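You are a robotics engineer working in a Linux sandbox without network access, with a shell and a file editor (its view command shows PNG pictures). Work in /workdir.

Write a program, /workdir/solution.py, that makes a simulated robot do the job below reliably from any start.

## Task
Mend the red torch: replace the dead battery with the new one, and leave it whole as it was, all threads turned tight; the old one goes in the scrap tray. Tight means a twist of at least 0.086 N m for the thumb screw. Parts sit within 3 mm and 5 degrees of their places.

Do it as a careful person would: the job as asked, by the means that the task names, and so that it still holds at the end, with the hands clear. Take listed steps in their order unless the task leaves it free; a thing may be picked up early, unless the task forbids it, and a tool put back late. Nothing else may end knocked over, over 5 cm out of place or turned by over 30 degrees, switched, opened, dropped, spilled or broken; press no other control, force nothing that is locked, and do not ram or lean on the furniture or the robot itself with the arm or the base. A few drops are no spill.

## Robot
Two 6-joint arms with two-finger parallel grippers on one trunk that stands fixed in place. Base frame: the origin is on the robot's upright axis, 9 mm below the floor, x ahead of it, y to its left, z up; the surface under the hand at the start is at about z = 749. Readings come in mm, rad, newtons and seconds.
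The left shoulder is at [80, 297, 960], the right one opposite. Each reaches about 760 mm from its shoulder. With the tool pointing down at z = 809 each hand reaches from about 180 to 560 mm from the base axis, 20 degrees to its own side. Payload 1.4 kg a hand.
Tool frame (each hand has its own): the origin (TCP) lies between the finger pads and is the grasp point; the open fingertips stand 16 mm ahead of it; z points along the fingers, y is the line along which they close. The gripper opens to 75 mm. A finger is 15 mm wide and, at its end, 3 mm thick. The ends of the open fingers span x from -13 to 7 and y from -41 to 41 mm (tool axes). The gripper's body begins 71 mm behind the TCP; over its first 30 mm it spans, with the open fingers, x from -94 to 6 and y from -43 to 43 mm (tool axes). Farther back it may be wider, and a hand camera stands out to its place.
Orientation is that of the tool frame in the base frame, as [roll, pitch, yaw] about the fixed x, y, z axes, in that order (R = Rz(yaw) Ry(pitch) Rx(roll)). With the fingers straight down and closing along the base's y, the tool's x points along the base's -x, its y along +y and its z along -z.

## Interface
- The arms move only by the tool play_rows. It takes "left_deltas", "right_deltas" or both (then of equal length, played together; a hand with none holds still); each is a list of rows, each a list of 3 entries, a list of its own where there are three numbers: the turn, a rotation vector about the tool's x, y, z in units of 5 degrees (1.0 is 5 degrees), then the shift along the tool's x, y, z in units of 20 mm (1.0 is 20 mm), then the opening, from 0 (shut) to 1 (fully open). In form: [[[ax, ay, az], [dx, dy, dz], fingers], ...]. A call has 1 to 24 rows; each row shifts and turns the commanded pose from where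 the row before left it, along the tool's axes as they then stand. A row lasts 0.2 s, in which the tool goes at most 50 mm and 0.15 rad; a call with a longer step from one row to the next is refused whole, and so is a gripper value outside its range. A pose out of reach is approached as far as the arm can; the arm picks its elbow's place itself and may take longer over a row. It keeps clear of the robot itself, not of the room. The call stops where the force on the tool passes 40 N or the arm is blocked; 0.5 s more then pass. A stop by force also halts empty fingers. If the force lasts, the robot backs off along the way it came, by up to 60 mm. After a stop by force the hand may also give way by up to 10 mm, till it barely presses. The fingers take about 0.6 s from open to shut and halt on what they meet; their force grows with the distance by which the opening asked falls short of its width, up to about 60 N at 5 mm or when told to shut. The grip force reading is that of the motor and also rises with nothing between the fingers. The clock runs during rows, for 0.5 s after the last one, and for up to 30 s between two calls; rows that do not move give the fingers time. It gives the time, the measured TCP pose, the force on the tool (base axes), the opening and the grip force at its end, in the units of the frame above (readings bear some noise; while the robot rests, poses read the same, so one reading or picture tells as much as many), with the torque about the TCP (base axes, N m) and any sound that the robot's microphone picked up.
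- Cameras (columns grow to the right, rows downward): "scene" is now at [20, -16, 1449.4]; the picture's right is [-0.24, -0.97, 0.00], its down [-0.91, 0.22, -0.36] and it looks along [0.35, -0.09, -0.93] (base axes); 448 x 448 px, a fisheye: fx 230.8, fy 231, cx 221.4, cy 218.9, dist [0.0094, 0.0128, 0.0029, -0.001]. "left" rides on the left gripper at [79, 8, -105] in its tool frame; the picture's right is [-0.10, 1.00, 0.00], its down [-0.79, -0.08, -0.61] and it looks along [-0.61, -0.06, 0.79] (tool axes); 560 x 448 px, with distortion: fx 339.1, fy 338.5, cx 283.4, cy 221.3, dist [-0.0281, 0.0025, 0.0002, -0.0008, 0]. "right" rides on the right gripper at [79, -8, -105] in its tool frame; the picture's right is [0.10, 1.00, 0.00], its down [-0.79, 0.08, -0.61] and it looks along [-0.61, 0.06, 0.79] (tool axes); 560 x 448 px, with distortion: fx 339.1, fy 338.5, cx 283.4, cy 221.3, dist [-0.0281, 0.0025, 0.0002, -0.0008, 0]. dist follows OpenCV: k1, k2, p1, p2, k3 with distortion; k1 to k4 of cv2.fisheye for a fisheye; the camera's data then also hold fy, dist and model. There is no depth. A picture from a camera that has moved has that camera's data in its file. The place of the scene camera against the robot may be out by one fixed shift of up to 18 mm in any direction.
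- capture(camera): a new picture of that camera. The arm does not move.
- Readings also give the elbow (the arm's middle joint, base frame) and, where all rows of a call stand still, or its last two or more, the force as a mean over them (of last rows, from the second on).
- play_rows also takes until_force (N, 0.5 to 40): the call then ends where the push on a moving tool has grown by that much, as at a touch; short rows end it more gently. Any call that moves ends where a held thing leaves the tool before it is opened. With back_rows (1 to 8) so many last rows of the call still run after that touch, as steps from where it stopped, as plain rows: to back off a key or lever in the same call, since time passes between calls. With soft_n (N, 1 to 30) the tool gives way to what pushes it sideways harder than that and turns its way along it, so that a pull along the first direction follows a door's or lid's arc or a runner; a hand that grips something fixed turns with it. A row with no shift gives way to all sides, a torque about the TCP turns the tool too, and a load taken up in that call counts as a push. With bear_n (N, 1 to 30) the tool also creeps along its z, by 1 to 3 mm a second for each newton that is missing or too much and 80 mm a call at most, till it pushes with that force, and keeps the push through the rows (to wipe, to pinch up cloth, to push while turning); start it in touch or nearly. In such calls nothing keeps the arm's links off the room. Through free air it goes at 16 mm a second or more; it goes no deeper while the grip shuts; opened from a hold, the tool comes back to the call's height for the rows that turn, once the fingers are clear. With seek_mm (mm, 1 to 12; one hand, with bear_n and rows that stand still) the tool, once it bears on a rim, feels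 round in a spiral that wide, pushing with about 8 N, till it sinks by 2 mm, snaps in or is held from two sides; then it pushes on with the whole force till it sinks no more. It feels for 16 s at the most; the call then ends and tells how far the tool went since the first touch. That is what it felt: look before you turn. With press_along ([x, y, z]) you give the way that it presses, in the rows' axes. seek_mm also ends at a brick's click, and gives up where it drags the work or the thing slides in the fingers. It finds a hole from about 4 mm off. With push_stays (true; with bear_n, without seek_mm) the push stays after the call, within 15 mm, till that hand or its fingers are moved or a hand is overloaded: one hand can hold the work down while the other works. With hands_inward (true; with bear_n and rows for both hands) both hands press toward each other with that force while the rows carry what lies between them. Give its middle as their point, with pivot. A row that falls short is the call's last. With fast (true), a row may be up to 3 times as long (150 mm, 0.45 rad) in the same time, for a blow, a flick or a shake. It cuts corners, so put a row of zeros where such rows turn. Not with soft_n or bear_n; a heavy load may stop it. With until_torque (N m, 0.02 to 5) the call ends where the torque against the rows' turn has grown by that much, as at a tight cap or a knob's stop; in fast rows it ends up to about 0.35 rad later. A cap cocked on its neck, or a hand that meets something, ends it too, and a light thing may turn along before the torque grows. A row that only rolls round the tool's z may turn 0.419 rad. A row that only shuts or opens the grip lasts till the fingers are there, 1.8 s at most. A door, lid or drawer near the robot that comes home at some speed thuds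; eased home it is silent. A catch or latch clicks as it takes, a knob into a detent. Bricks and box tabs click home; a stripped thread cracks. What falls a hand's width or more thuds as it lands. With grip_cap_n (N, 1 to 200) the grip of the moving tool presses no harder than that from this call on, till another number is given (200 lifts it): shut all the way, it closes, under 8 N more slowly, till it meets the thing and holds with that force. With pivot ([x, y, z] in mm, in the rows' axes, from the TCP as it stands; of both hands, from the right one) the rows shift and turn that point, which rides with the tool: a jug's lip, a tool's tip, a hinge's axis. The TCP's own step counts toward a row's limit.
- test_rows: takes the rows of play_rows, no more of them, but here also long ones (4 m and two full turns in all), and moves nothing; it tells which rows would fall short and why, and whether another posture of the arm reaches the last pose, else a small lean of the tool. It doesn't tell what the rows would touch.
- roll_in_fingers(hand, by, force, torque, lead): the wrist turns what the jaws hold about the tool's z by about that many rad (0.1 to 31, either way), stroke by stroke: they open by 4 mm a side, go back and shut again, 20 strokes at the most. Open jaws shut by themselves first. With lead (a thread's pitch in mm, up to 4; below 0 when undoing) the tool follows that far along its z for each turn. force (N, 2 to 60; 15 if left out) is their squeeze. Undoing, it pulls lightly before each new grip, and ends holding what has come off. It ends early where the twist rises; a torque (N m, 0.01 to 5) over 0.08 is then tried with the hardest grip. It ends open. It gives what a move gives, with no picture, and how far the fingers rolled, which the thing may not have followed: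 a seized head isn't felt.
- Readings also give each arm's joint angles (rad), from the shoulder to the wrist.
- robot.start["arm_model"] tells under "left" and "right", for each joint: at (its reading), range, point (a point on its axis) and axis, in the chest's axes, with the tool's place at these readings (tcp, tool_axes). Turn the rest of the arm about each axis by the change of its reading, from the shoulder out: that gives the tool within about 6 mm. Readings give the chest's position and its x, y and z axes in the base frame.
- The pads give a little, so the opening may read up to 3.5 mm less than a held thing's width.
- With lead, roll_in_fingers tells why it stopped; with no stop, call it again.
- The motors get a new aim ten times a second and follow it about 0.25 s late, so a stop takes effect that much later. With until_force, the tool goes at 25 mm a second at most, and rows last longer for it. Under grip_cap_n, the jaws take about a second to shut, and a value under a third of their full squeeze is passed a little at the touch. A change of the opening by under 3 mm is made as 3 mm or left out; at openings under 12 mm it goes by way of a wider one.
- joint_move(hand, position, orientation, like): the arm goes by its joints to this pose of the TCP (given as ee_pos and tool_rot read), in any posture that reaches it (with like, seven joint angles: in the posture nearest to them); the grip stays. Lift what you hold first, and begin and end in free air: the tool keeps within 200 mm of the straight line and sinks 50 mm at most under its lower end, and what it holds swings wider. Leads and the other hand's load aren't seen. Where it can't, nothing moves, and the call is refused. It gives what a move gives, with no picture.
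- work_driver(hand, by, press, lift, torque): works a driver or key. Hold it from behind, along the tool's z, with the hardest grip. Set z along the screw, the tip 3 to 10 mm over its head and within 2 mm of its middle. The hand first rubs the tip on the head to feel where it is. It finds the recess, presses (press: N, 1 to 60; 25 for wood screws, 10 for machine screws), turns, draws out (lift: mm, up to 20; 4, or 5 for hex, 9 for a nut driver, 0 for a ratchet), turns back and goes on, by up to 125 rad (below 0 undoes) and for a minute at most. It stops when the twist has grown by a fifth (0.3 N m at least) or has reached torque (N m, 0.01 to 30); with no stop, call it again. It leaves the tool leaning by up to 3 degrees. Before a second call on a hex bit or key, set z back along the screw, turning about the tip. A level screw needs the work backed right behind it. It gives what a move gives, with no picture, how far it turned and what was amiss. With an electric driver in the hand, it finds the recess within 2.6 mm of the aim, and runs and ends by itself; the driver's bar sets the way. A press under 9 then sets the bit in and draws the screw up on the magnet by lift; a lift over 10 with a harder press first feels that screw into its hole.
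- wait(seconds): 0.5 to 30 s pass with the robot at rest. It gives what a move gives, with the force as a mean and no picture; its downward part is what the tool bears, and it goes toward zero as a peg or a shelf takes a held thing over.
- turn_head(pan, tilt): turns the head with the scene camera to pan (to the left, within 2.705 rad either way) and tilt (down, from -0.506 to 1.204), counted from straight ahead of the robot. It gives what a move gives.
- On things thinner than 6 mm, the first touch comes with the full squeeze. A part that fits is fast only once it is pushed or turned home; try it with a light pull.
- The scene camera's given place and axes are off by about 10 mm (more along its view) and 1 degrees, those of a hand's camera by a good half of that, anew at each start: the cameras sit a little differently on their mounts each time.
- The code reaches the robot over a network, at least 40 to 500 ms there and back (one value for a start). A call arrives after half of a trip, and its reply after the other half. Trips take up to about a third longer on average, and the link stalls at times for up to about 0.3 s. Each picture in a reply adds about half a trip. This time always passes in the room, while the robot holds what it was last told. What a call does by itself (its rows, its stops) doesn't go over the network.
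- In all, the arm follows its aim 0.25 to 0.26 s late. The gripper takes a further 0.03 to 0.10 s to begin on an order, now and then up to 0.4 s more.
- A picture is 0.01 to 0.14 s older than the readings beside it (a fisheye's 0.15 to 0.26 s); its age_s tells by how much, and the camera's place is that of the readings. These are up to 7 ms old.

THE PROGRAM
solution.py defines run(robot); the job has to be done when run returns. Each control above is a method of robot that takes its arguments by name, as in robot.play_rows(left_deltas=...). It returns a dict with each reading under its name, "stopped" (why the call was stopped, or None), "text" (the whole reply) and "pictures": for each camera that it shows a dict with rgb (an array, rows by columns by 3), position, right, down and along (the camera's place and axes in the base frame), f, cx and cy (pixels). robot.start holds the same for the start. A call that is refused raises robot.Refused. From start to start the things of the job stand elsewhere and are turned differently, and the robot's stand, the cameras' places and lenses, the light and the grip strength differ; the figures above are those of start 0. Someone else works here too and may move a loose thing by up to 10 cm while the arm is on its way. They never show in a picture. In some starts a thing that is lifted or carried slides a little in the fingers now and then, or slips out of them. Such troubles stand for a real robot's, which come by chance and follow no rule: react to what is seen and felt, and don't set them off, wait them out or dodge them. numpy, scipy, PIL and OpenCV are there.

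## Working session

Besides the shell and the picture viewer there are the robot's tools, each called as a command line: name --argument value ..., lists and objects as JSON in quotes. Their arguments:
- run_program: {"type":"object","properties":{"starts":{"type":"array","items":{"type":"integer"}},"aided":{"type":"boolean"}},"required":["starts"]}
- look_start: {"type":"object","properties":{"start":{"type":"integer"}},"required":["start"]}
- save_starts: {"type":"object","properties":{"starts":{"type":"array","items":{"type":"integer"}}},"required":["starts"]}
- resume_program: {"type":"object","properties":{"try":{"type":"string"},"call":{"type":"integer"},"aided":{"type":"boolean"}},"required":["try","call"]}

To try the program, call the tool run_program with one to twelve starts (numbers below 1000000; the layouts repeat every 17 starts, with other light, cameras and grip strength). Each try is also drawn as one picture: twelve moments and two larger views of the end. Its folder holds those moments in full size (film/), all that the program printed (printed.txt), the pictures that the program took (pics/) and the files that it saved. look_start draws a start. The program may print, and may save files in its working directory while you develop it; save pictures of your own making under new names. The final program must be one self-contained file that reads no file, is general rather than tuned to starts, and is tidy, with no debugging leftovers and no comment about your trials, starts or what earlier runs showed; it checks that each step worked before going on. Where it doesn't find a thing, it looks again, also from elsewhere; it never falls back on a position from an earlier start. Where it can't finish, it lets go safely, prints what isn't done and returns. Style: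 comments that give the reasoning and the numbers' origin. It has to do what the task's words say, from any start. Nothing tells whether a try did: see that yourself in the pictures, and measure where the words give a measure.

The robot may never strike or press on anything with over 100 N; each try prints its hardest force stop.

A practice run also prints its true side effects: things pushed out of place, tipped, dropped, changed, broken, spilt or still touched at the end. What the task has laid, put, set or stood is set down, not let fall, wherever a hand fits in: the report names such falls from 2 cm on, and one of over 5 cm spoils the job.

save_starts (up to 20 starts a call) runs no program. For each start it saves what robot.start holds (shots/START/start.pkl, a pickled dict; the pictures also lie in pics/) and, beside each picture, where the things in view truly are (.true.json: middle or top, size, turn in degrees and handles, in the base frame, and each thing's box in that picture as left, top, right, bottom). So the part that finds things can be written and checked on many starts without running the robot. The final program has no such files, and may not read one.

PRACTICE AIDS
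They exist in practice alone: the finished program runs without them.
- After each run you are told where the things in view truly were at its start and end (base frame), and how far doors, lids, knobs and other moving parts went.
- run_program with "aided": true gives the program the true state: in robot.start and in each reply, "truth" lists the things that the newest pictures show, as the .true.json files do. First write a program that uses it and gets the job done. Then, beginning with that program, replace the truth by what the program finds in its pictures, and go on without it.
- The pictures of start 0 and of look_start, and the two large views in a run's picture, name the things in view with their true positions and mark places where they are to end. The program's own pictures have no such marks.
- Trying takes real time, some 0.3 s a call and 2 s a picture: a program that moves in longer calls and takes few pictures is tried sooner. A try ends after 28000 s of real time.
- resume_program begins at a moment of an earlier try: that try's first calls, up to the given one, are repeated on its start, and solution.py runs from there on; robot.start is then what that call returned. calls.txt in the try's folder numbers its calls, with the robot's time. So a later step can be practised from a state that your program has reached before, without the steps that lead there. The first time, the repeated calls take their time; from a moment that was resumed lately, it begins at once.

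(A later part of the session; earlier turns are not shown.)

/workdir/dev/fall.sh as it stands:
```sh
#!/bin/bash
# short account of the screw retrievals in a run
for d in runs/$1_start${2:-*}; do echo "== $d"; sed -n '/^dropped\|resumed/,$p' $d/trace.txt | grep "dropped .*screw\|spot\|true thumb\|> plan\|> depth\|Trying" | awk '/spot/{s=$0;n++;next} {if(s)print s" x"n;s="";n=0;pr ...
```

resume_program --try "103_start823" --call 220 --aided true

```text
start 823: the program ran to its end; ended at 603 s after 91 calls; force stops 0; side effects: none; picture: runs/106_start823/film.png
truly, at the start (base frame, mm): new battery middle [569.0, -100.0, 756.0], turned -81.0 degrees; case cover middle [427.0, 72.0, 800.0], turned -45.0 degrees; grip clip middle [436.0, 131.0, 784.0], turned -45.0 degrees; thumb screw middle [345.0, 134.0, 799.0], turned -45.0 degrees; scrap tray top [465.0, -166.0, 745.0], turned -45.0 degrees; torch body middle [427.0, 72.0, 777.0], turned -45.0 degrees; scrap tray middle [465.0, -166.0, 753.0], turned -45.0 degrees; leaflet middle [616.0, 268.0, 873.0], turned -57.0 degrees
truly, at the end (base frame, mm): new battery middle [569.0, -100.0, 756.0], turned -81.0 degrees; case cover middle [427.0, 73.0, 800.0], turned -46.0 degrees; grip clip middle [436.0, 131.0, 784.0], turned -45.0 degrees; thumb screw middle [322.0, 296.0, 767.0], turned 132.0 degrees; thumb screw middle [357.0, 259.0, 767.0], turned -13.0 degrees; scrap tray top [465.0, -166.0, 745.0], turned -45.0 degrees; brown mailer right lid wing middle [145.0, 459.0, 742.0], turned to 0.0 degrees (shut 90.0, open 0.0); torch body middle [427.0, 72.0, 777.0], turned -45.0 degrees; leaflet middle [616.0, 268.0, 873.0], turned -57.0 degrees; brown mailer lid middle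 [79.0, 527.0, 742.0], turned to -0.0 degrees (shut 90.0, open 0.0); scrap tray middle [465.0, -166.0, 753.0], turned -45.0 degrees; brown mailer back wall middle [21.0, 470.0, 742.0], turned to -0.0 degrees (shut 90.0, open 0.0); brown mailer tuck flap middle [134.0, 582.0, 742.0], turned to -0.0 degrees (shut 90.0, open 0.0); brown mailer middle [-38.0, 412.0, 742.0], turned -45.0 degrees; brown mailer front wall middle [-97.0, 354.0, 742.0], turned to 0.0 degrees (shut 90.0, open 0.0); brown mailer left lid wing middle [12.0, 595.0, 742.0], turned to 0.0 degrees (shut 90.0, open 0.0)
truly, parts that move: brown mailer tuck flap turns from 90 (shut) to 0 (open) degrees: -0 at the start, -0 to -0 on the way, -0 at the end; brown mailer lid turns from 90 (shut) to 0 (open) degrees: -0 at the start, -0 to -0 on the way, -0 at the end; brown mailer back wall turns from 90 (shut) to 0 (open) degrees: -0 at the start, -0 to -0 on the way, -0 at the end; brown mailer left lid wing turns from 90 (shut) to 0 (open) degrees: 0 at the start, 0 to 0 on the way, 0 at the end; brown mailer front wall turns from 90 (shut) to 0 (open) degrees: 0 at the start, 0 to 0 on the way, 0 at the end; brown mailer left back ear turns from 90 (shut) to 0 (open) degrees: 0 at the start, 0 to 0 on the way, 0 at the end; brown mailer right lid wing turns from 90 (shut) to 0 (open) degrees: 0 at the start, 0 to 0 on the way, 0 at the end; brown mailer right inner wall turns from 90 (shut) to 0 (open) degrees: -0 at the start, -0 to -0 on the way, -0 at the end
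```

```bash
cd /workdir && dev/fall.sh 105 "*" 30; dev/fall.sh 106 "*" 30; cat src/80_*.py
```

```text
== runs/105_start828
spot rear 0.74 [-136 -27 4 105 l81] x6
true -139.0 -4.2 6.0 tilt 79 -10 23
> plan left, 41, 84, 10, 31, 25, -186 52 left, 41, 52, 38, 34, 20, -234 95
Trying to recover: the jaws didnt get hold of the rear.
spot rear 0.75 [-137 -29 6 113 l86] x6
true -141.8 -7.1 6.0 tilt 79 -8 21
> plan left, 41, 88, 9, 30, 23, -186 52 left, 41, 52, 38, 34, 20, -234 95
spot rear 0.84 [-185 51 7 -82 l88] x3
true -178.5 28.4 9.0 tilt 90 -1 20
> plan left, 41, 88, 1, 22, 26, -186 12 left, 41, 52, 38, 37, 20, -234 95
spot rear 0.77 [-186 10 7 -87 l87] x3
true -179.2 -12.7 9.0 tilt 90 -1 20
> plan left, 41, 52, 35, 36, 20, -234 95
Trying to recover: the rear isnt where it was.
spot rear 0.84 [-258 49 7 -48 l88] x3
true -242.9 30.8 9.0 tilt 90 -3 22
> plan left, 41, 88, 0, 21, 26, -186 12 left, 41, 52, 38, 37, 22, -234 95
spot rear 0.81 [-187 10 6 -75 l87] x4
true -180.6 -11.3 9.0 tilt 90 -3 22
> plan left, 41, 52, 35, 35, 20, -234 95
> depth -0.24
spot rear 0.96 [-234 95 3 -0 l0] x3
== runs/106_start823
spot front 0.88 [-184 95 3 -0 l0] x3
true -136.5 43.5 22.0 tilt 180 0 45
spot rear 0.77 [-139 42 45 -150 l179] x5
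> plan left, 7, 152, 27, 17, 18, -41 -90
spot rear 0.77 [-53 -88 6 -0 l86] x6
true -31.1 -88.7 9.0 tilt 90 -2 19
> plan right, 41, 48, 38, 38, 25, -234 95
> depth 0.65
spot rear 0.97 [-234 95 3 -0 l0] x3
# ---------------------------------------------------------------------------------------------
# The thumb screws
# ---------------------------------------------------------------------------------------------

def in_hole(name, frame):
    """A screw as it stands in the block, or in the cover on the start of its thread."""
    return SOCKETS[name] if frame == "block" else raised(SCREWS[name], 4)


def feed_screw(arm, frame, seat, rim):
    """Feeds the held screw into its hole in the cover or the block, and leaves it there."""
    name, fitting = arm.held, Fitting(arm, frame, seat)
    fitting.enter(rim - seat[2, 3])
    arm.press(fitting.tool(-2), 0 * UP)
    dev_say("depth", fitting.height)  #DEV
    if fitting.height > 12:
        raise Trouble(f"the {name} sticks in its hole")
    let_go(arm, frame, SEATED)
    arm.belief.put(name, in_hole(name, frame), spread([0.5, 0.5, 1], 1.2), frame)


class Knob:
    """Turns a thumb screw with the fingertips, in strokes as long as the wrist allows, and carries
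    it between the torch and the block."""

    PITCH = 0.7  # M4
    HEAD = 41  # the middle of the head over the screw's tip

    def __init__(self, rig, name):
        self.belief, self.name = rig.belief, name
        # The hand and the lean are chosen for long strokes at the torch and some room at the block.
        # Leaning the other way is a last resort, for a block that stands close to the trunk.
        arms, choices = [arm for arm in rig.arms if arm.held] or rig.arms, []
        for self.arm, self.lean in itertools.product(arms, (0, 15, 24, 32, 40, -15)):
            sweep, at_block = (np.ptp(self.span(frame)) for frame in ("body", "block"))
            merit = min(sweep, 2 * at_block, 50 if self.lean < 0 else 360) - abs(self.lean)
            choices.append((merit, self.arm, self.lean))
        merit, self.arm, self.lean = max(choices, key=lambda choice: choice[0])
        if merit < 20:
            raise Trouble(f"no hand can work the {name}")
        self.low, self.high = self.span("body")
        self.screw, self.yaw = rig.belief.pose(name), None
        dev_say(name, self.arm.hand, self.lean, self.low, self.high)  #DEV

    def seat(self, frame):
        return (SOCKETS if frame == "block" else SCREWS)[self.name]

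    @property
    def height(self):
        return (self.screw - self.belief.pose("body") @ SCREWS[self.name])[2, 3]

    def tool(self, screw, yaw, height=0.0):
        """The pads on the head of a screw at that pose. A lean brings the wrist, which stands
        beside the fingers' line, over the screw and so saves reach."""
        return shift(*apply(screw, (self.HEAD + height) * UP)) @ pointing(yaw, self.lean) @ inv(PADS)

    def span(self, frame):
        """The least and the greatest yaw of the hand at the screw's place in the torch or the block."""
        screw = self.belief.pose(frame) @ self.seat(frame)
        yaws = bearing(screw[:3, 3] - self.arm.shoulder) + np.arange(-116, 117, 4.0)
        room = self.arm.room(np.array([[self.tool(screw, yaw, height) for yaw in yaws] for height in (0, 50)])).min(0)
        barred = np.flatnonzero(np.r_[True, room < 7, True])
        k = np.diff(barred).argmax()
        return yaws[[barred[k], max(barred[k], barred[k + 1] - 2)]]

    def look(self):
        belief, name = self.belief, self.name
        jolted(belief)
        picture = see(self.arm)
        belief.loosen(name, spread([0.1, 0.1, 1], 0.3))
        if belief.fit(picture, [name], 0.3) < 0.3:
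            raise Trouble(f"the {name} isn't where it was")
        self.screw = belief.pose(name)

    def grip(self, yaw, squeeze):
        """Takes the head with the hand at that yaw, coming from afar or from the last stroke's end."""
        arm = self.arm
        if self.yaw is None:
            go(arm, self.tool(self.screw, yaw, 25), 40)
            self.look()
            arm.move(self.tool(self.screw, yaw, 2), 15)
        else:
            self.release()
            arm.drive([(self.tool(self.screw, a), 0 * UP, 34) for a in self.yaws(yaw)], fast=True)
        self.look()
        self.yaw = yaw
        arm.settle(self.tool(self.screw, yaw), 1, 3)
        grasp = self.tool(np.eye(4), yaw - yaw_of(self.screw))
        take_hold(Move(arm, grasp, grasp, None, PARTS[self.name], 34), self.name, squeeze)

    def yaws(self, end):
        """The way to a yaw in steps just under a row's limit."""
        return np.linspace(self.yaw, end, int(abs(end - self.yaw) / 23.5) + 2)[1:]

    def release(self):
        """Leaves the screw standing in the cover."""
        self.arm.held, self.belief.load[self.arm.hand] = None, 0.0
        self.belief.put(self.name, raised(self.seat("body"), self.height), spread([0.3, 0.3, 1], 0.3), "cover")
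        self.arm.drive([(self.tool(self.screw, self.yaw), 0 * UP, jaws) for jaws in (None, 34, 34)])

    def turn(self, end, push, **options):
        """One stroke, which follows the thread. A light push keeps the torch from walking."""
        start, yaws = self.yaw, self.yaws(end)
        try:
            self.arm.drive([(self.tool(self.screw, a, (a - start) / 360 * self.PITCH), -push * UP, None) for a in yaws],
                           fast=True, **options)
        finally:
            middle = (start + end) / 2
            self.yaw = middle + wrap(yaw_of(self.arm.pose) + 180 - middle)

    def insert(self, frame, rim):
        spin = turn("z", self.span(frame).mean() + 180 - yaw_of(inv(self.belief.value[self.name])))
        feed_screw(self.arm, frame, self.seat(frame) @ spin, rim)
        self.yaw = None
        self.look()


def remove_screw(rig, name):
    """Undoes a screw and stands it in the block. Only the first stroke, which breaks it loose, needs a hard grip."""
    if rig.belief.parent[name] == "block":
        return
    knob = Knob(rig, name)
    arm, sweep = knob.arm, (knob.high - knob.low) / 360
    for turns in np.arange(sweep, 14, sweep):
        knob.grip(knob.low, 50 if turns == sweep else 25)
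        if turns < 4.8:  # five turns of the thread are in the body
            knob.turn(knob.high, 2)
            continue
        # A screw that is let go at the thread's end catches again, so it is drawn up while turning.
        knob.turn(knob.high - 30, -0.5)
        knob.yaw = knob.high
        arm.press(knob.tool(knob.screw, knob.high, 15), 0 * UP)
        if drawn_out(arm) > 11:
            arm.press(raised(arm.pose, 28), 0 * UP, grip_cap_n=50)
            knob.insert("block", BLOCK_TOP)
            return
        arm.press(knob.tool(knob.screw, knob.high), 0 * UP)
    raise Trouble(f"the {name} doesn't come free")


def fit_screw(rig, name):
    """Takes a screw from the block, lifting it by more than its 36 mm shank, and stands it in the cover."""
    if rig.belief.parent[name] == "cover":
        return
    knob = Knob(rig, name)
    knob.grip(knob.span("block").mean(), 50)
    knob.arm.press(raised(knob.arm.pose, 42), 0 * UP)
    knob.insert("cover", COVER_TOP)


def tighten_screw(rig, name):
    """Turns a screw in till the twist rises, then tries it with a hard grip in short turns, each of
    which winds the wrist up to where the pads slip. The 0.14 N m that it has to withstand are the
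    0.086 asked for, plus what friction in the wrist may add to the reading."""
    knob = Knob(rig, name)
    arm = knob.arm
    for _ in np.arange(0, 14, (knob.high - knob.low) / 360):
        knob.grip(knob.high, 30)
        try:
            knob.turn(knob.low, 2.5, until_torque=0.1)
            stopped = False
        except Trouble as trouble:
            if "torque" not in str(trouble):
                raise
            stopped = True
        dev_say("twist", arm.twist, knob.height)  #DEV
        if stopped or arm.twist > 0.08:
            knob.grip(knob.high, 54)
            twists = []
            for _ in range(6):
                knob.turn(knob.yaw - 7, 2.5)
                twists.append(arm.twist)
            dev_say("proof", 100 * np.array(twists).round(2), knob.height)  #DEV
            if np.median(twists[1:]) > 0.14:
                break
    else:
        raise Trouble(f"the {name} doesn't get tight")
    knob.release()
    arm.move(raised(arm.pose, 30))
    knob.look()
    if knob.height > 1.5:
        raise Trouble(f"the {name} binds before it is down")
```

run_program --starts '[835,838,841,844,847]' --aided true

```text
start 835: the program ran to its end; ended at 1452 s after 625 calls; force stops 0; side effects: none; picture: runs/107_start835/film.png
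truly, at the start (base frame, mm): new battery middle [685.0, -13.0, 750.0], turned -2.0 degrees; case cover middle [500.0, 73.0, 795.0], turned -41.0 degrees; grip clip middle [504.0, 133.0, 779.0], turned -41.0 degrees; thumb screw middle [414.0, 130.0, 794.0], turned -41.0 degrees; thumb screw middle [521.0, 36.0, 794.0], turned -41.0 degrees; scrap tray top [555.0, -161.0, 739.0], turned -41.0 degrees; torch body middle [500.0, 73.0, 772.0], turned -41.0 degrees; brown mailer right lid wing middle [191.0, 439.0, 737.0], turned to 0.0 degrees (shut 90.0, open 0.0); scrap tray middle [555.0, -161.0, 748.0], turned -41.0 degrees; leaflet middle [707.0, 242.0, 868.0], turned -51.0 degrees; brown mailer front wall middle [-44.0, 317.0, 737.0], turned to 0.0 degrees (shut 90.0, open 0.0)
truly, at the end (base frame, mm): new battery middle [685.0, -13.0, 750.0], turned -2.0 degrees; case cover middle [504.0, 69.0, 795.0], turned -41.0 degrees; grip clip middle [508.0, 129.0, 779.0], turned -41.0 degrees; thumb screw middle [378.0, 289.0, 762.0], turned -101.0 degrees; thumb screw middle [415.0, 256.0, 762.0], turned 60.0 degrees; scrap tray top [555.0, -161.0, 739.0], turned -41.0 degrees; torch body middle [504.0, 69.0, 772.0], turned -41.0 degrees; brown mailer right lid wing middle [191.0, 439.0, 737.0], turned to 0.0 degrees (shut 90.0, open 0.0); leaflet middle [707.0, 242.0, 868.0], turned -51.0 degrees; brown mailer lid middle [120.0, 502.0, 737.0], turned to -0.0 degrees (shut 90.0, open 0.0); brown mailer tuck flap middle [171.0, 560.0, 737.0], turned to -0.0 degrees (shut 90.0, open 0.0); scrap tray middle [555.0, -161.0, 748.0], turned -41.0 degrees
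truly, parts that move: brown mailer right lid wing turns from 90 (shut) to 0 (open) degrees: 0 at the start, 0 to 0 on the way, 0 at the end; brown mailer front wall turns from 90 (shut) to 0 (open) degrees: 0 at the start, 0 to 0 on the way, 0 at the end; brown mailer tuck flap turns from 90 (shut) to 0 (open) degrees: -0 at the start, -0 to -0 on the way, -0 at the end; brown mailer lid turns from 90 (shut) to 0 (open) degrees: -0 at the start, -0 to -0 on the way, -0 at the end; brown mailer left lid wing turns from 90 (shut) to 0 (open) degrees: 0 at the start, 0 to 0 on the way, 0 at the end; brown mailer left back ear turns from 90 (shut) to 0 (open) degrees: 0 at the start, 0 to 0 on the way, 0 at the end; brown mailer right inner wall turns from 90 (shut) to 0 (open) degrees: -0 at the start, -0 to -0 on the way, -0 at the end; brown mailer right wall top turns from 90 (shut) to 0 (open) degrees: -0 at the start, -0 to -0 on the way, -0 at the end
563 the jaws didn't get hold of the front screw

start 838: the program ran to its end; ended at 1221 s after 495 calls; force stops 0; side effects: none; picture: runs/107_start838/film.png
truly, at the start (base frame, mm): new battery middle [649.0, 103.0, 747.0], turned 139.0 degrees; case cover middle [395.0, 186.0, 791.0], turned -40.0 degrees; grip clip middle [398.0, 245.0, 775.0], turned -40.0 degrees; thumb screw middle [308.0, 240.0, 790.0], turned -40.0 degrees; thumb screw middle [417.0, 149.0, 790.0], turned -40.0 degrees; scrap tray top [533.0, 21.0, 736.0], turned 24.0 degrees; torch body middle [395.0, 186.0, 769.0], turned -40.0 degrees; leaflet middle [510.0, 438.0, 864.0], turned -51.0 degrees; scrap tray middle [533.0, 21.0, 744.0], turned 24.0 degrees; brown mailer right lid wing middle [75.0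, 542.0, 733.0], turned to 0.0 degrees (shut 90.0, open 0.0)
truly, at the end (base frame, mm): new battery middle [649.0, 103.0, 747.0], turned 139.0 degrees; case cover middle [395.0, 186.0, 791.0], turned -40.0 degrees; scrap tray top [533.0, 21.0, 736.0], turned 24.0 degrees; scrap tray middle [533.0, 21.0, 744.0], turned 24.0 degrees; torch body middle [395.0, 186.0, 769.0], turned -39.0 degrees
truly, parts that move: brown mailer right lid wing turns from 90 (shut) to 0 (open) degrees: 0 at the start, 0 to 0 on the way, 0 at the end; brown mailer tuck flap turns from 90 (shut) to 0 (open) degrees: -0 at the start, -0 to -0 on the way, -0 at the end; brown mailer lid turns from 90 (shut) to 0 (open) degrees: -0 at the start, -0 to -0 on the way, -0 at the end; brown mailer back wall turns from 90 (shut) to 0 (open) degrees: -0 at the start, -0 to -0 on the way, -0 at the end; brown mailer front wall turns from 90 (shut) to 0 (open) degrees: 0 at the start, 0 to 0 on the way, 0 at the end; brown mailer left lid wing turns from 90 (shut) to 0 (open) degrees: 0 at the start, 0 to 0 on the way, 0 at the end; brown mailer right inner wall turns from 90 (shut) to 0 (open) degrees: -0 at the start, -0 to -0 on the way, -0 at the end
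354 the front screw is nowhere in sight
401 the front screw is nowhere in sight
448 the front screw is nowhere in sight
495 the front screw is nowhere in sight
FAILED RuntimeError('too many')

start 841: the program ran to its end; ended at 892 s after 391 calls; force stops 0; side effects: none; picture: runs/107_start841/film.png
truly, at the start (base frame, mm): new battery middle [467.0, 218.0, 746.0], turned -5.0 degrees; case cover middle [386.0, 132.0, 791.0], turned -44.0 degrees; grip clip middle [393.0, 191.0, 775.0], turned -44.0 degrees; thumb screw middle [302.0, 192.0, 790.0], turned -44.0 degrees; thumb screw middle [405.0, 94.0, 790.0], turned -44.0 degrees; scrap tray top [581.0, -4.0, 735.0], turned -3.0 degrees; torch body middle [386.0, 132.0, 768.0], turned -44.0 degrees; leaflet middle [603.0, 346.0, 864.0], turned -47.0 degrees; scrap tray middle [581.0, -4.0, 744.0], turned -3.0 degrees
truly, at the end (base frame, mm): new battery middle [467.0, 218.0, 746.0], turned -5.0 degrees; case cover middle [387.0, 132.0, 791.0], turned -44.0 degrees; grip clip middle [394.0, 191.0, 775.0], turned -44.0 degrees; thumb screw middle [272.0, 353.0, 758.0], turned -5.0 degrees; thumb screw middle [361.0, 263.0, 737.0], turned 33.0 degrees; torch body middle [387.0, 132.0, 768.0], turned -44.0 degrees; scrap tray middle [581.0, -4.0, 744.0], turned -3.0 degrees; leaflet middle [603.0, 346.0, 864.0], turned -47.0 degrees; brown mailer tuck flap middle [77.0, 632.0, 733.0], turned to -0.0 degrees (shut 90.0, open 0.0); brown mailer lid middle [23.0, 576.0, 733.0], turned to -0.0 degrees (shut 90.0, open 0.0); leaflet middle [198.0, 781.0, 864.0], turned -44.0 degrees; brown mailer back wall middle [-33.0, 517.0, 733.0], turned to -0.0 degrees (shut 90.0,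 open 0.0)
truly, parts that move: brown mailer tuck flap turns from 90 (shut) to 0 (open) degrees: -0 at the start, -0 to -0 on the way, -0 at the end; brown mailer lid turns from 90 (shut) to 0 (open) degrees: -0 at the start, -0 to -0 on the way, -0 at the end; brown mailer back wall turns from 90 (shut) to 0 (open) degrees: -0 at the start, -0 to -0 on the way, -0 at the end; brown mailer right lid wing turns from 90 (shut) to 0 (open) degrees: 0 at the start, 0 to 0 on the way, 0 at the end; brown mailer right inner wall turns from 90 (shut) to 0 (open) degrees: -0 at the start, -0 to -0 on the way, -0 at the end; brown mailer front wall turns from 90 (shut) to 0 (open) degrees: 0 at the start, 0 to 0 on the way, 0 at the end; brown mailer left lid wing turns from 90 (shut) to 0 (open) degrees: 0 at the start, 0 to 0 on the way, 0 at the end
303 no hand can take the front screw where it has fallen
333 no hand can take the front screw where it has fallen
363 no hand can take the front screw where it has fallen
391 no hand can take the front screw where it has fallen
FAILED RuntimeError('too many')

start 844: the program ran to its end; ended at 1290 s after 603 calls; force stops 0; side effects: none; picture: runs/107_start844/film.png
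truly, at the start (base frame, mm): new battery middle [648.0, 61.0, 746.0], turned 60.0 degrees; case cover middle [479.0, 145.0, 791.0], turned -50.0 degrees; grip clip middle [492.0, 203.0, 774.0], turned -50.0 degrees; thumb screw middle [403.0, 215.0, 790.0], turned -50.0 degrees; thumb screw middle [493.0, 105.0, 790.0], turned -50.0 degrees; scrap tray top [496.0, -95.0, 735.0], turned -50.0 degrees; torch body middle [479.0, 145.0, 768.0], turned -50.0 degrees; scrap tray middle [496.0, -95.0, 744.0], turned -50.0 degrees; brown mailer right inner wall middle [161.0, 383.0, 733.0], turned to -0.0 degrees (shut 90.0, open 0.0); leaflet middle [669.0, 395.0, 864.0], turned -45.0 degrees
truly, at the end (base frame, mm): new battery middle [648.0, 61.0, 746.0], turned 60.0 degrees; case cover middle [478.0, 146.0, 791.0], turned -50.0 degrees; grip clip middle [492.0, 204.0, 774.0], turned -50.0 degrees; thumb screw middle [391.0, 378.0, 758.0], turned -105.0 degrees; thumb screw middle [470.0, 205.0, 747.0], turned -133.0 degrees; scrap tray top [496.0, -95.0, 735.0], turned -50.0 degrees; torch body middle [478.0, 146.0, 768.0], turned -50.0 degrees; scrap tray middle [496.0, -95.0, 744.0], turned -50.0 degrees; brown mailer right inner wall middle [161.0, 383.0, 733.0], turned to -0.0 degrees (shut 90.0, open 0.0); brown mailer right lid wing middle [232.0, 556.0, 733.0], turned to 0.0 degrees (shut 90.0, open 0.0); leaflet middle [669.0, 395.0, 864.0], turned -45.0 degrees; brown mailer lid middle [171.0, 630.0, 733.0], turned to -0.0 degrees (shut 90.0, open 0.0); brown mailer back wall middle [109.0, 578.0, 733.0], turned to -0.0 degrees (shut 90.0, open 0.0); brown mailer tuck flap middle [231.0, 679.0, 733.0], turned to -0.0 degrees (shut 90.0, open 0.0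); brown mailer middle [44.0, 525.0, 733.0], turned -50.0 degrees; brown mailer front wall middle [-19.0, 472.0, 733.0], turned to 0.0 degrees (shut 90.0, open 0.0)
truly, parts that move: brown mailer right inner wall turns from 90 (shut) to 0 (open) degrees: -0 at the start, -0 to -0 on the way, -0 at the end; brown mailer lid turns from 90 (shut) to 0 (open) degrees: -0 at the start, -0 to -0 on the way, -0 at the end; brown mailer back wall turns from 90 (shut) to 0 (open) degrees: -0 at the start, -0 to -0 on the way, -0 at the end; brown mailer front wall turns from 90 (shut) to 0 (open) degrees: 0 at the start, 0 to 0 on the way, 0 at the end; brown mailer left lid wing turns from 90 (shut) to 0 (open) degrees: 0 at the start, 0 to 0 on the way, 0 at the end; brown mailer right back ear turns from 90 (shut) to 0 (open) degrees: 0 at the start, 0 to 0 on the way, 0 at the end; brown mailer right lid wing turns from 90 (shut) to 0 (open) degrees: 0 at the start, 0 to 0 on the way, 0 at the end; brown mailer tuck flap turns from 90 (shut) to 0 (open) degrees: -0 at the start, -0 to -0 on the way, -0 at the end
529 no hand can take the front screw where it has fallen
553 no hand can take the front screw where it has fallen
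575 no hand can take the front screw where it has fallen
603 no hand can take the front screw where it has fallen
FAILED RuntimeError('too many')

start 847: the program ran to its end; ended at 1766 s after 719 calls; force stops 0; side effects: none; picture: runs/107_start847/film.png
truly, at the start (base frame, mm): new battery middle [679.0, -26.0, 763.0], turned 146.0 degrees; case cover middle [472.0, 124.0, 807.0], turned -42.0 degrees; grip clip middle [477.0, 183.0, 791.0], turned -42.0 degrees; thumb screw middle [387.0, 182.0, 806.0], turned -42.0 degrees; thumb screw middle [492.0, 86.0, 806.0], turned -42.0 degrees; scrap tray top [524.0, -111.0, 752.0], turned -42.0 degrees; brown mailer right lid wing middle [169.0, 495.0, 749.0], turned to 0.0 degrees (shut 90.0, open 0.0); brown mailer tuck flap middle [151.0, 616.0, 749.0], turned to -0.0 degrees (shut 90.0, open 0.0); brown mailer lid middle [98.0, 559.0, 749.0], turned to -0.0 degrees (shut 90.0, open 0.0); brown mailer back wall middle [44.0, 499.0, 749.0], turned to -0.0 degrees (shut 90.0, open 0.0); leaflet middle [268.0, 767.0, 881.0], turned -42.0 degrees; brown mailer right inner wall middle [124.0, 313.0, 749.0], turned to -0.0 degrees (shut 90.0, open 0.0); brown mailer left lid wing middle [28.0, 622.0, 749.0], turned to 0.0 degrees (shut 90.0, open 0.0); brown mailer middle [-12.0, 437.0, 749.0], turned -42.0 degrees; scrap tray middle [524.0, -111.0, 760.0], turned -42.0 degrees; brown mailer left back ear middle [-33.0, 566.0, 749.0], turned to 0.0 degrees (shut 90.0, open 0.0)
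truly, at the end (base frame, mm): new battery middle [679.0, -26.0, 763.0], turned 146.0 degrees; case cover middle [471.0, 124.0, 807.0], turned -42.0 degrees; grip clip middle [477.0, 184.0, 791.0], turned -42.0 degrees; scrap tray top [524.0, -111.0, 752.0], turned -42.0 degrees; scrap tray middle [524.0, -111.0, 760.0], turned -42.0 degrees; torch body middle [472.0, 124.0, 785.0], turned -42.0 degrees; leaflet middle [701.0, 262.0, 881.0], turned -27.0 degrees
truly, parts that move: brown mailer right lid wing turns from 90 (shut) to 0 (open) degrees: 0 at the start, 0 to 0 on the way, 0 at the end; brown mailer tuck flap turns from 90 (shut) to 0 (open) degrees: -0 at the start, -0 to -0 on the way, -0 at the end; brown mailer lid turns from 90 (shut) to 0 (open) degrees: -0 at the start, -0 to -0 on the way, -0 at the end; brown mailer back wall turns from 90 (shut) to 0 (open) degrees: -0 at the start, -0 to -0 on the way, -0 at the end; brown mailer right inner wall turns from 90 (shut) to 0 (open) degrees: -0 at the start, -0 to -0 on the way, -0 at the end; brown mailer left lid wing turns from 90 (shut) to 0 (open) degrees: 0 at the start, 0 to 0 on the way, 0 at the end; brown mailer left back ear turns from 90 (shut) to 0 (open) degrees: 0 at the start, 0 to 0 on the way, 0 at the end; brown mailer right wall top turns from 90 (shut) to 0 (open) degrees: -0 at the start, -0 to -0 on the way, -0 at the end
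206 the rear screw isn't where it was
607 the front screw isn't where it was
633 no hand can take the front screw where it has fallen
665 the jaws didn't get hold of the front screw
719 the front screw is nowhere in sight
FAILED RuntimeError('too many')
```

```bash
cd /workdir && dev/fall.sh 107 "*" 40
```

```text
== runs/107_start835
dropped rear -191.7 64.9 76.4
spot rear 0.84 [-178 49 45 -120 l177] x3
true -174.8 49.4 23.0 tilt 180 0 45
> plan left, 7, 156, 21, 17, 24, -195 45
spot rear 0.81 [-202 57 6 -57 l87] x3
true -188.1 41.8 9.0 tilt 90 -1 20
> plan left, 41, 100, 13, 31, 27, -186 12 left, 41, 52, 38, 42, 24, -234 95
spot rear 0.76 [-189 12 7 -131 l90] x4
true -183.0 -8.1 9.0 tilt 90 -1 20
> plan left, 41, 56, 34, 39, 23, -234 95
> depth 1.02
spot rear 0.96 [-234 95 2 -0 l0] x3
dropped front -46.1 35.6 82.5
spot front 0.69 [-110 58 5 59 l84] x6
true -97.5 79.4 7.0 tilt 79 -8 21
> plan left, 41, 88, 11, 40, 28, -186 12 left, 41, 52, 38, 42, 18, -184 95
spot front 0.77 [-190 9 5 -71 l84] x4
true -181.8 -11.1 9.0 tilt 90 -1 20
> plan left, 41, 48, 36, 44, 20, -184 95
> depth -0.74
spot front 0.93 [-184 95 2 -0 l0] x3
dropped rear -177.0 53.9 78.0
spot rear 0.74 [-223 19 7 -0 l88] x6
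true -200.5 16.5 9.0 tilt 90 -1 20
> plan left, 41, 96, 8, 30, 27, -186 12 left, 41, 52, 38, 42, 24, -234 95
spot rear 0.75 [-189 10 6 -75 l85] x4
true -183.8 -8.8 9.0 tilt 90 -1 20
> plan left, 41, 48, 37, 41, 23, -234 95
> depth 0.17
spot rear 0.95 [-234 95 2 -0 l0] x3
dropped front -28.7 29.8 84.3
spot front 0.65 [-119 118 4 7 l82] x6
true -97.5 120.6 9.0 tilt 90 -1 20
> plan left, 41, 88, 6, 30, 28, -186 12 left, 41, 52, 38, 41, 18, -184 95
spot front 0.66 [-183 -29 44 29 l171] x6
true -183.7 -7.4 7.0 tilt 79 -8 21
> plan left, 7, 140, 31, 19, 16, -201 30
Trying to recover: the jaws didnt get hold of the front.
spot front 0.69 [-195 11 4 -68 l80] x6
> plan left, 41, 44, 36, 44, 21, -184 95
== runs/107_start838
dropped rear -170.4 52.6 78.6
spot rear 0.76 [-122 62 45 90 l179] x5
> plan left, 7, 220, 41, 17, 16, 21 -96
spot rear 0.66 [36 -97 5 169 l83] x6
true 15.3 -94.0 6.0 tilt 79 -11 23
> plan right, 41, 88, 5, 28, 28, -22 -90 right, 41, 64, 26, 29, 6, -234 95
spot rear 0.78 [-17 -90 6 -13 l86] x5
true 7.1 -90.5 9.0 tilt 90 -4 21
> plan right, 41, 64, 22, 31, 5, -234 95
> depth 0.64
spot rear 0.83 [-234 95 3 0 l0] x4
dropped front -10.6 23.6 83.7
spot front 0.52 [-134 188 7 -30 l83] x15
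Trying to recover: the front is nowhere in sight.
spot front 0.58 [31 -42 6 -154 l83] x15
spot front 0.51 [-1 47 -0 180 l7] x15
spot front 0.46 [-75 44 0 -180 l1] x15
== runs/107_start841
dropped rear -101.7 1.0 90.1
spot rear 0.71 [-246 18 6 -6 l83] x6
true -225.5 20.6 6.0 tilt 79 -8 21
> plan left, 41, 84, 10, -5, 27, 18 -90 right, 41, 52, 38, 33, 12, -234 95
spot rear 0.74 [22 -88 6 -14 l86] x6
true 44.9 -88.1 9.0 tilt 90 -1 20
> plan right, 41, 52, 34, 33, 12, -234 95
> depth 0.38
spot rear 0.90 [-240 100 -0 -0 l2] x3
dropped front -101.0 59.3 76.9
spot front 0.75 [-26 214 7 -38 l87] x8
true -109.0 91.4 6.0 tilt 79 -8 21
Trying to recover: no hand can take the front where it has fallen.
spot front 0.67 [86 206 7 -29 l85] x8
spot front 0.67 [-57 219 6 -162 l83] x8
spot front 0.66 [131 205 6 -161 l83] x8
== runs/107_start844
dropped rear -174.5 53.6 79.8
spot rear 0.77 [-152 36 45 90 l179] x3
true -151.9 38.8 23.0 tilt 180 0 45
> plan left, 7, 156, 23, 15, 17, -201 36
spot rear 0.73 [-208 37 5 -28 l81] x6
true -191.3 35.4 9.0 tilt 90 -2 20
> plan left, 41, 96, 15, 25, 35, -96 -74 left, 41, 52, 38, 21, 23, -234 95
spot rear 0.79 [-95 -75 3 -46 l77] x4
true -82.5 -88.5 6.0 tilt 79 -9 21
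> plan left, 41, 40, 37, 22, 29, -234 95
> depth 0.9
spot rear 0.90 [-234 95 3 0 l0] x3
dropped front -81.6 50.4 79.0
spot front 0.83 [-159 80 45 120 l179] x5
> plan left, 7, 156, 23, 15, 16, -201 36
spot front 0.73 [-219 42 5 -16 l85] x6
true -195.8 37.8 6.0 tilt 79 -9 21
> plan left, 41, 92, 7, 28, 37, -96 -74 left, 41, 52, 38, 21, 20, -184 95
spot front 0.76 [-94 -75 8 -120 l90] x6
true -80.3 -90.5 9.0 tilt 90 -2 20
> plan left, 41, 56, 34, 27, 18, -184 95
> depth 0.95
spot front 0.85 [-185 100 1 -60 l5] x3
dropped rear -131.4 20.3 84.6
spot rear 0.79 [-192 32 7 -60 l88] x3
true -178.2 15.2 9.0 tilt 90 -4 21
> plan left, 41, 108, 20, 17, 28, -96 -74 left, 41, 52, 38, 21, 20, -234 95
spot rear 0.81 [-97 -73 8 -135 l90] x3
true -82.5 -88.5 9.0 tilt 90 -4 21
> plan left, 41, 56, 34, 25, 20, -234 95
> depth 0.74
spot rear 0.93 [-234 95 3 0 l0] x3
dropped front -45.6 36.1 82.5
spot front 0.73 [83 226 7 -26 l84] x8
true -51.7 46.2 16.0 tilt 48 -8 40
Trying to recover: no hand can take the front where it has fallen.
spot front 0.67 [48 222 8 -156 l86] x6
spot front 0.68 [11 218 8 -160 l86] x6
spot front 0.68 [-79 209 8 -142 l84] x8
== runs/107_start847
dropped rear -161.2 40.9 81.2
spot rear 0.87 [-127 60 45 -0 l179] x3
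true -127.0 62.9 22.0 tilt 180 0 45
> plan left, 7, 216, 37, 16, 19, -65 -105
Trying to recover: the rear isnt where it was.
spot rear 0.78 [-129 61 45 150 l177] x6
> plan left, 7, 208, 31, 16, 33, -74 -111
spot rear 0.77 [-70 -122 6 113 l87] x5
true -77.6 -101.1 9.0 tilt 90 -2 19
> plan left, 41, 100, 13, 18, 39, -102 -90 right, 41, 60, 30, 29, 19, -234 95
spot rear 0.73 [-106 -89 5 -4 l85] x6
true -82.6 -89.5 6.0 tilt 79 -9 21
> plan right, 41, 60, 25, 30, 18, -234 95
> depth 0.46
spot rear 0.87 [-234 95 3 0 l0] x3
dropped front 21.5 8.0 88.2
spot front 0.80 [0 92 45 30 l179] x7
true 1.2 92.3 22.0 tilt 180 0 45
> plan left, 7, 224, 45, 18, 17, -59 -90
spot front 0.79 [-48 -91 7 -179 l88] x3
true -71.4 -91.5 9.0 tilt 90 -4 21
> plan right, 41, 88, 0, 21, 26, -102 -90 right, 41, 56, 34, 27, 21, -184 95
spot front 0.74 [-101 -92 7 -60 l90] x6
true -78.5 -91.1 9.0 tilt 90 -4 21
> plan right, 41, 56, 34, 24, 21, -184 95
> depth 0.68
spot front 0.90 [-184 95 3 0 l0] x3
dropped rear -116.8 9.9 88.7
spot rear 0.81 [-142 -21 45 -90 l179] x3
> plan right, 7, 212, 33, 21, 26, -59 -90
spot rear 0.78 [-45 -89 8 -120 l90] x3
true -67.2 -91.7 9.0 tilt 90 -2 19
> plan right, 41, 64, 26, 1, 29, -234 95
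> depth 1.25
spot rear 0.94 [-234 95 3 0 l0] x3
dropped front -15.3 23.3 84.5
spot front 0.76 [-17 42 -0 -90 l2] x7
true -14.0 45.0 40.0 tilt 150 15 65
> plan left, 41, 0, 2, 34, 18, -184 95
Trying to recover: the front isnt where it was.
```

```bash
cd /workdir && cat src/55_*.py; cat /tmp/s6.py
```

```text
# ---------------------------------------------------------------------------------------------
# Finding the things and keeping track of them
# ---------------------------------------------------------------------------------------------

LYING = spread([1, 1, 0.3], [0.3, 0.3, 1])  # how well a thing just set down on the bench is known
SEATED = spread(0.05, 0.05)


class Bench:
    """Which points round the cradle have been seen to be bare bench, and where leaflets stand on it."""

    def __init__(self):
        self.grid = np.stack(np.meshgrid(np.arange(-440, 301, 10.0), np.arange(-300, 401, 10.0), [0.0]), -1)[:, :, 0]
        self.votes = np.zeros(self.grid.shape[:2])
        self.leaflets = []
        self.kept = []  # outlines that are kept free for setting the batteries down on their way

    def note(self, belief, picture):
        view, cradle = belief.pose(picture.camera), belief.value["cradle"]
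        # The robot's chest overhangs the bench. What it hides is taken to be like what lies right before it.
        hidden = np.maximum(CHEST_X + 35 - apply(cradle, self.grid)[..., :1], 0)
        X = apply(inv(view), self.grid + hidden * cradle[0, :3])
        pixels = picture.project(X)
        seen = picture.shows(pixels) & (X[..., 2] > 20)
        seen[seen] = np.isinf(cast(belief.scene(view), unit(X[seen]))[0])
        # Most of what lies near the cradle is bench. Shadows change its brightness but not its hue.
        near = seen & (norm(self.grid) < 220)
        if near.sum() > 100:
            colour = np.log(picture.sample(pixels) + 5)
            colour -= np.median(colour[near], axis=0)
            alike = (np.ptp(colour, axis=-1) < 0.14) & (np.abs(colour.mean(-1)) < 0.7)
            self.votes += seen * np.where(alike, 1, -1)

    def cells(self, points):
        cell = np.clip(np.rint((points - self.grid[0, 0])[..., :2] / 10) + 1, 0, np.array(self.votes.shape[::-1]) + 1)
        return cell[..., 1].astype(int), cell[..., 0].astype(int)

    def rule_out(self, T):
        """Keeps a place from being chosen again."""
        self.votes[norm((self.grid - T[:3, 3])[..., :2]) < 25] = 0

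    def find_leaflets(self):
        """A leaflet shows as a long straight edge behind the torch, with bare bench before it and
        beside its corners. The bench has room for two."""
        poses = np.array([shift(x, y) @ turn("z", yaw) for x in range(-620, 261, 10) for y in range(90, 330, 6)
                          for yaw in range(-24, 25, 3)])
        marks = np.array(list(itertools.product(range(-245, 246, 10), range(-25, 46, 10), [0])))
        signs = np.where((np.abs(marks[:, 0]) < 210) & (marks[:, 1] > 0), -1, 1)
        votes = np.pad(np.clip(self.votes, -2, 2) / 2, 1)
        scores = np.concatenate([votes[self.cells(apply(some, marks))] @ signs for some in np.array_split(poses, 50)])
        self.leaflets = []
        while scores.max() > 60 and len(self.leaflets) < 2:  # a corner alone scores about 80, a whole edge 300
            self.leaflets.append(poses[scores.argmax()])
            scores[np.abs(poses - self.leaflets[-1])[:, 0, 3] < 420] = 0

    def from_leaflets(self, points):
        """A lower bound on each point's distance from the nearest leaflet."""
        gaps = np.full(points.shape[:-1], np.inf)
        for T in self.leaflets:
            gaps = np.minimum(gaps, (apply(inv(T), points) @ LEAFLET.planes[:, :3].T + LEAFLET.planes[:, 3]).max(-1))
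        return gaps

    def clearance(self, points, taken):
        """The distance from each point to the nearest that is taken or isn't known to be bare."""
        bare = np.pad(cv2.medianBlur(np.uint8(self.votes > 0), 3), 1)  # a lone point is a speck in a picture
        bare[self.cells(taken)] = 0
        return 10 * cv2.distanceTransform(bare, cv2.DIST_L2, 5)[self.cells(points)]

    def cluttered(self, points):
        """Whether each point has been seen to be over something that has no model, or off the bench."""
        return np.pad(self.votes, 1)[self.cells(points)] < -1


def add(belief, name, shape, T, sigma, parent="cradle"):
    belief.put(name, T, sigma, parent)
    belief.shape[name] = shape


def see(arm, knocked=False):
    """Takes a picture and fits the torch and what is fixed to the bench to it."""
    belief, picture = arm.belief, arm.look()
    if knocked:
        guesses = [belief.pose("body")] + [shift(x, 0, SPLIT) for x in range(0, 90, 14)]
        belief.refit(picture, "body", guesses, spread([5, 2, 1], [2, 1, 2]))
    names = ["cradle", "block", "body"]
    names += [name for name in ("cover", "clip", *SCREWS) if belief.rides_on(name, ["body"])]
    if belief.fit(picture, names) < 0.45:
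        # In a posture unlike those seen so far the arm may be further off than the filter expects.
        before = belief.cov.copy()
        belief.loosen(arm.hand, spread(6, 1))
        if belief.fit(picture, names, 0.55) < 0.55:
            belief.cov = before
    return picture


def jolted(belief):
    """The torch lies loose in its cradle: a touch can slide it along, or roll it a little."""
    x, doubt = belief.pose("body")[0, 3], spread([2, 1, 0.1], [0.8, 0.1, 0.6])
    if x < 20:  # its tail is between the cradle's cheeks
        belief.put("body", shift(x, 0, SPLIT), doubt, "cradle")
    else:
        belief.loosen("body", doubt)


def rest_pose(arm):
    """The arm drawn in and swung away from the other one, as far as the wall allows."""
    yaws = yaw_of(arm.base) + SIDE[arm.hand] * np.arange(25, -31, -5)
    poses = np.array([shift(*arm.shoulder[:2], 240) @ turn("z", yaw) @ shift(275) @ pointing(0, 15) for yaw in yaws])
    return poses[np.minimum(arm.room(poses), 8).argmax()]


def rest(arm):
    if norm((arm.pose - rest_pose(arm))[:3, 3]) > 40:
        arm.travel(rest_pose(arm), None if arm.held else FULL_OPENING)


def go(arm, T, jaws=None):
    """Travels with the other arm out of the way."""
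    rest(arm.rig.other(arm))
    arm.travel(T, jaws)


def add_torch(belief):
    add(belief, "body", BODY, shift(0, 0, SPLIT), spread([1, 1, 0.1], [0.5, 0.1, 0.5]))
    for name in ("cover", "lamp", "keeper", "dead battery"):
        add(belief, name, PARTS[name].shape, PARTS[name].seat, SEATED, "body")
    add(belief, "clip", CLIP, CLIP_SEAT, spread(0.3, 0.3), "cover")
    for name, T in SCREWS.items():
        add(belief, name, SCREW, T, spread(0.2, 0.1), "cover")
    # The block for the screws belongs to the same fixture as the cradle. The pictures have to bear this out.
    add(belief, "block", BLOCK, shift(-209.5, 95, 0), spread([2, 2, 0.2], [0.1, 0.1, 1]))


def find_torch(rig):
    """Finds the torch in the hand cameras, turning the hands to either side if need be."""
    belief = rig.belief
    pictures = [arm.look() for arm in rig.arms]
    for arm, picture in zip(rig.arms, pictures):
        # The fingers in a picture tell how the camera sits on its mount.
        belief.fit(picture, [arm.hand], shapes=[gripper(arm.hand, arm.opening, True)])

    def views():
        yield from pictures[::-1]
        for swing, arm in itertools.product((35, -70, 35), rig.arms):
            arm.move(arm.pose @ turn("z", swing))
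            yield arm.look()

    for picture in views():
        view = belief.pose(picture.camera)
        plane = inv(view) @ shift(0, 0, 740)  # the bench is within about 10 mm of that height
        score, seen = ranked(detect(picture, plane, WHOLE_TORCH, ((200, 750), (-450, 500)), belief.scene(view),
                                    spread([6, 6, 10], [2, 2, 3]), 3))[0]
        if score > 0.68:  # by chance, up to half of a model's edges find some edge in a picture
            T = view @ seen
            add(belief, "cradle", CRADLE, shift(*T[:3, 3]) @ turn("z", yaw_of(T)), spread(40, [0.05, 0.05, 10]), None)
            if belief.fit(picture, ["cradle"], shapes=[WHOLE_TORCH], near=[seen]) > 0.6:
                return add_torch(belief)
            del belief.shape["cradle"]
            belief.put("cradle", np.eye(4), spread(0, 0))
    raise Trouble("the torch is nowhere in sight")


def survey(rig):
    """Looks at the torch from several sides with each hand, which calibrates the arms."""
    belief = rig.belief
    for arm in rig.arms:
        rig.bench.note(belief, see(arm))
    for arm in rig.arms[::-1]:
        for point, distance, swing in (((-60, -90, 0), 360, -40), ((-90, -60, 0), 340, 35), ((-20, 0, 50), 210, 0)):
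            go(arm, arm.view(np.array(point), distance, swing=swing))
            rig.bench.note(belief, see(arm))
        if belief.sigma("body", arm.hand)[:3].max() > 1.5:
            raise Trouble(f"the {arm.hand} camera can't make out the torch")
        rig.bench.find_leaflets()


def standing(shape, T):
    """The turn T, shifted so that the shape is centred on the origin and touches z = 0."""
    X = np.vstack([solid.points for solid in placed(shape, T) if solid.outline])
    return shift(*-(X.min(0) + np.ptp(X, axis=0) * [0.5, 0.5, 0])) @ T


def label_side(picture, seen):
    """The new battery has the same outline upside down. Returns the turn, none or a half, that
    puts its red terminal where the picture has it, or None if its faces are seen edge on."""
    def evidence(twin):
        T = seen @ twin
        terminal = apply(T, TERMINAL)
        facing = ramp(-unit(terminal) @ T[:3, 2], 0.1, 0.4)
        column, row = np.clip(picture.project(terminal), 4, picture.size - 5).round().astype(int)
        return facing * (min(picture.fits[RED, row - 2:row + 3, column - 2:column + 3].max(), 0.6) - 0.3)

    worse, better = sorted((np.eye(4), shift(0, 0, 28.5) @ turn("x", 180)), key=evidence)
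    return better if evidence(better) - evidence(worse) > 0.15 else None


def spot(rig, picture, name, shape, around, fallen=False):
    """Searches a picture for a thing near the pose 'around'. One that has fallen may lie on any
    face or lean, on the bench, in the torch or on top of it."""
    belief = rig.belief
    view = belief.pose(picture.camera)
    others = belief.scene(view, [other for other in belief.shape if belief.rides_on(other, [name])])
    region, core = around[:2, 3:] + (160 if fallen else 250) * BOTH, [shape.solids[0].points.mean(0)]

    def plausible(score, T):
        """A thing rests on something, nothing sinks into the bench, the fixture or a battery, and what
        lay flat seldom tips. Of two ways round that look alike, the one that it had is likelier."""
        gap = min(shape.gap(apply(inv(T) @ P, other.skin)) for other, P in others)
        height = apply(view @ T, shape.points)[:, 2].min()
        score *= ramp(min(gap, height), 60, 6) * ramp(min(gap if "battery" in name else 0, height), -35, -5)
        score *= ramp(min(other.gap(apply(inv(P) @ T, core)) for other, P in others if other in (CRADLE, BLOCK)), 0, 4)
        score *= 0.87 if lies_flat(around) and not lies_flat(view @ T) else 1
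        return score + 0.03 * (inv(around) @ view @ T)[0, 0], T

    def search(postures, heights, doubt, count):
        return ranked(plausible(score, T @ P) for P in postures for height in heights
                      for score, T in detect(picture, inv(view) @ shift(0, 0, height), Shape(placed(shape, P)),
                                             region, others, doubt, count))

    faces = [np.eye(4)] + [standing(shape, turn(*how)) for how in (("x", 90), ("y", 90), ("y", -90)) if fallen]
    score, seen = search(faces, [0], spread([4, 4, 2], [1, 1, 5]), 6)[0]
    dev_spot(name, [(score, view @ seen)])  #DEV
    face = max(faces, key=lambda P: P[2, :3] @ (view @ seen)[2, :3])
    foot = view @ seen @ inv(face)
    T, doubt = shift(*foot[:2, 3]) @ turn("z", yaw_of(foot)) @ face, LYING * [8, 8, 1, 1, 1, 4]
    if fallen and score < 0.85:
        leans = [(0, roll) for roll in range(-60, 91, 30)] + list(itertools.product((-20, 20), (0, 90)))
        postures = [standing(shape, turn("y", pitch) @ turn("x", roll)) for pitch, roll in leans]
        matches = search(postures, (0, 22, 44), spread([4, 4, 8], 7), 3)  # the bench, the bay's floor, the rim
        # A box at the wrong roll has much the same outline, so the best are tried at other rolls too.
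        middle, seat = shift(*shape.skin.mean(0)), belief.pose("body", picture.camera) @ PARTS[name].seat
        guesses = [T @ middle @ turn("x", roll) @ inv(middle) for _, T in matches[:6] for roll in range(-60, 91, 30)]
        guesses += [seat @ shift(x, 0, z) for x in (-8, 0, 8) for z in (0, 6, 14)]
        best = ranked(plausible(*try_pose(picture, shape, T, spread(5, 6), others)) for T in guesses)[0]
        dev_spot(name, [(best[0], view @ best[1])])  #DEV
        if best[0] > max(score + 0.05, 0.8):
            (score, seen), T, doubt = best, view @ best[1], spread(8, 5)
    twin = label_side(picture, seen) if shape is BATTERY and fallen else np.eye(4)
    if shape is KEEPER and T[:3, 0] @ around[:3, 0] < 0:  # its two ends look the same
        twin = turn("z", 180)
    # The more poses are tried, the better a wrong one fits. A corner alone fits either way round,
    # and many a dark gap looks somewhat like the keeper.
    cut_off = not picture.shows(picture.project(apply(seen, shape.points))).all()
    if score < (0.78 if cut_off or shape is KEEPER else 0.68 if fallen else 0.6) or twin is None:
        return False
    add(belief, name, shape, T @ twin, SEATED)
    belief.loosen(name, doubt, inv(face @ twin))
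    explained = norm(rig.bench.grid - T[:3, 3]) < norm(shape.points).max() + 25
    rig.bench.votes[explained] = np.maximum(rig.bench.votes[explained], 0)
    return belief.fit(picture, [name], near=[seen @ twin]) > 0.5


def look_round(rig, around, fallen):
    """Pictures from both hands, first of the pose 'around' from several sides, then of all the
    bench. Each comes with that pose, shifted to where the camera is aimed."""
    here = around[:3, 3] * [1, 1, 0]
    elsewhere = [np.array([x, y, 0.0]) for x in (-220, 0, 200) for y in (-130, 110)]
    elsewhere.sort(key=lambda point: norm(point - here))
    for point, swing in [(here, swing) for swing in (0, 35, -35)] + [(point, 0) for point in elsewhere]:
        for arm in sorted(rig.arms, key=lambda a: norm(a.shoulder - point)):
            T = arm.view(point, 280 if fallen else 320, swing=swing)
            if not arm.held and arm.room(T) > 0:
                go(arm, T, FULL_OPENING)
                yield see(arm, fallen), shift(*(point - here)) @ around


def find(rig, name, shape, around, fallen=False):
    if not any(spot(rig, picture, name, shape, near, fallen) for picture, near in look_round(rig, around, fallen)):
        raise Trouble(f"the {name} is nowhere in sight")
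exec(open('/workdir/dev/lib.py').read())
for run,a,z,w in (('104_825',254,306,'front'),('104_821',167,208,'rear'),('104_828',219,249,'rear')):
    rig=loadsnap(run,a);name=w+' screw';P=rig.belief.pose(name);t=time.time();n=0
    def look_round(rig,around,fallen):
        global n
        for v in views(run,range(a,z+1))[:16]:
            rig.belief.__dict__.update(v.b.__dict__);rig.belief.fit(v.pic,['cradle','block','body','cover','clip']);n+=1
            yield v.pic,P
    DEV.verbose=False
    try:
        T=find_screw(rig,name);rig.belief.put(name,T,SEATED,'cradle')
        builtins.print(run,w,n,ff(apply(T,22.5*UP),0),round(lean_of(T)),f'{time.time()-t:.0f}s',end=' ');t=time.time()
        plan_screw(rig,name);builtins.print(f'      {time.time()-t:.0f}s')
    except Trouble as e: builtins.print(run,w,e,f'{time.time()-t:.0f}s')
```

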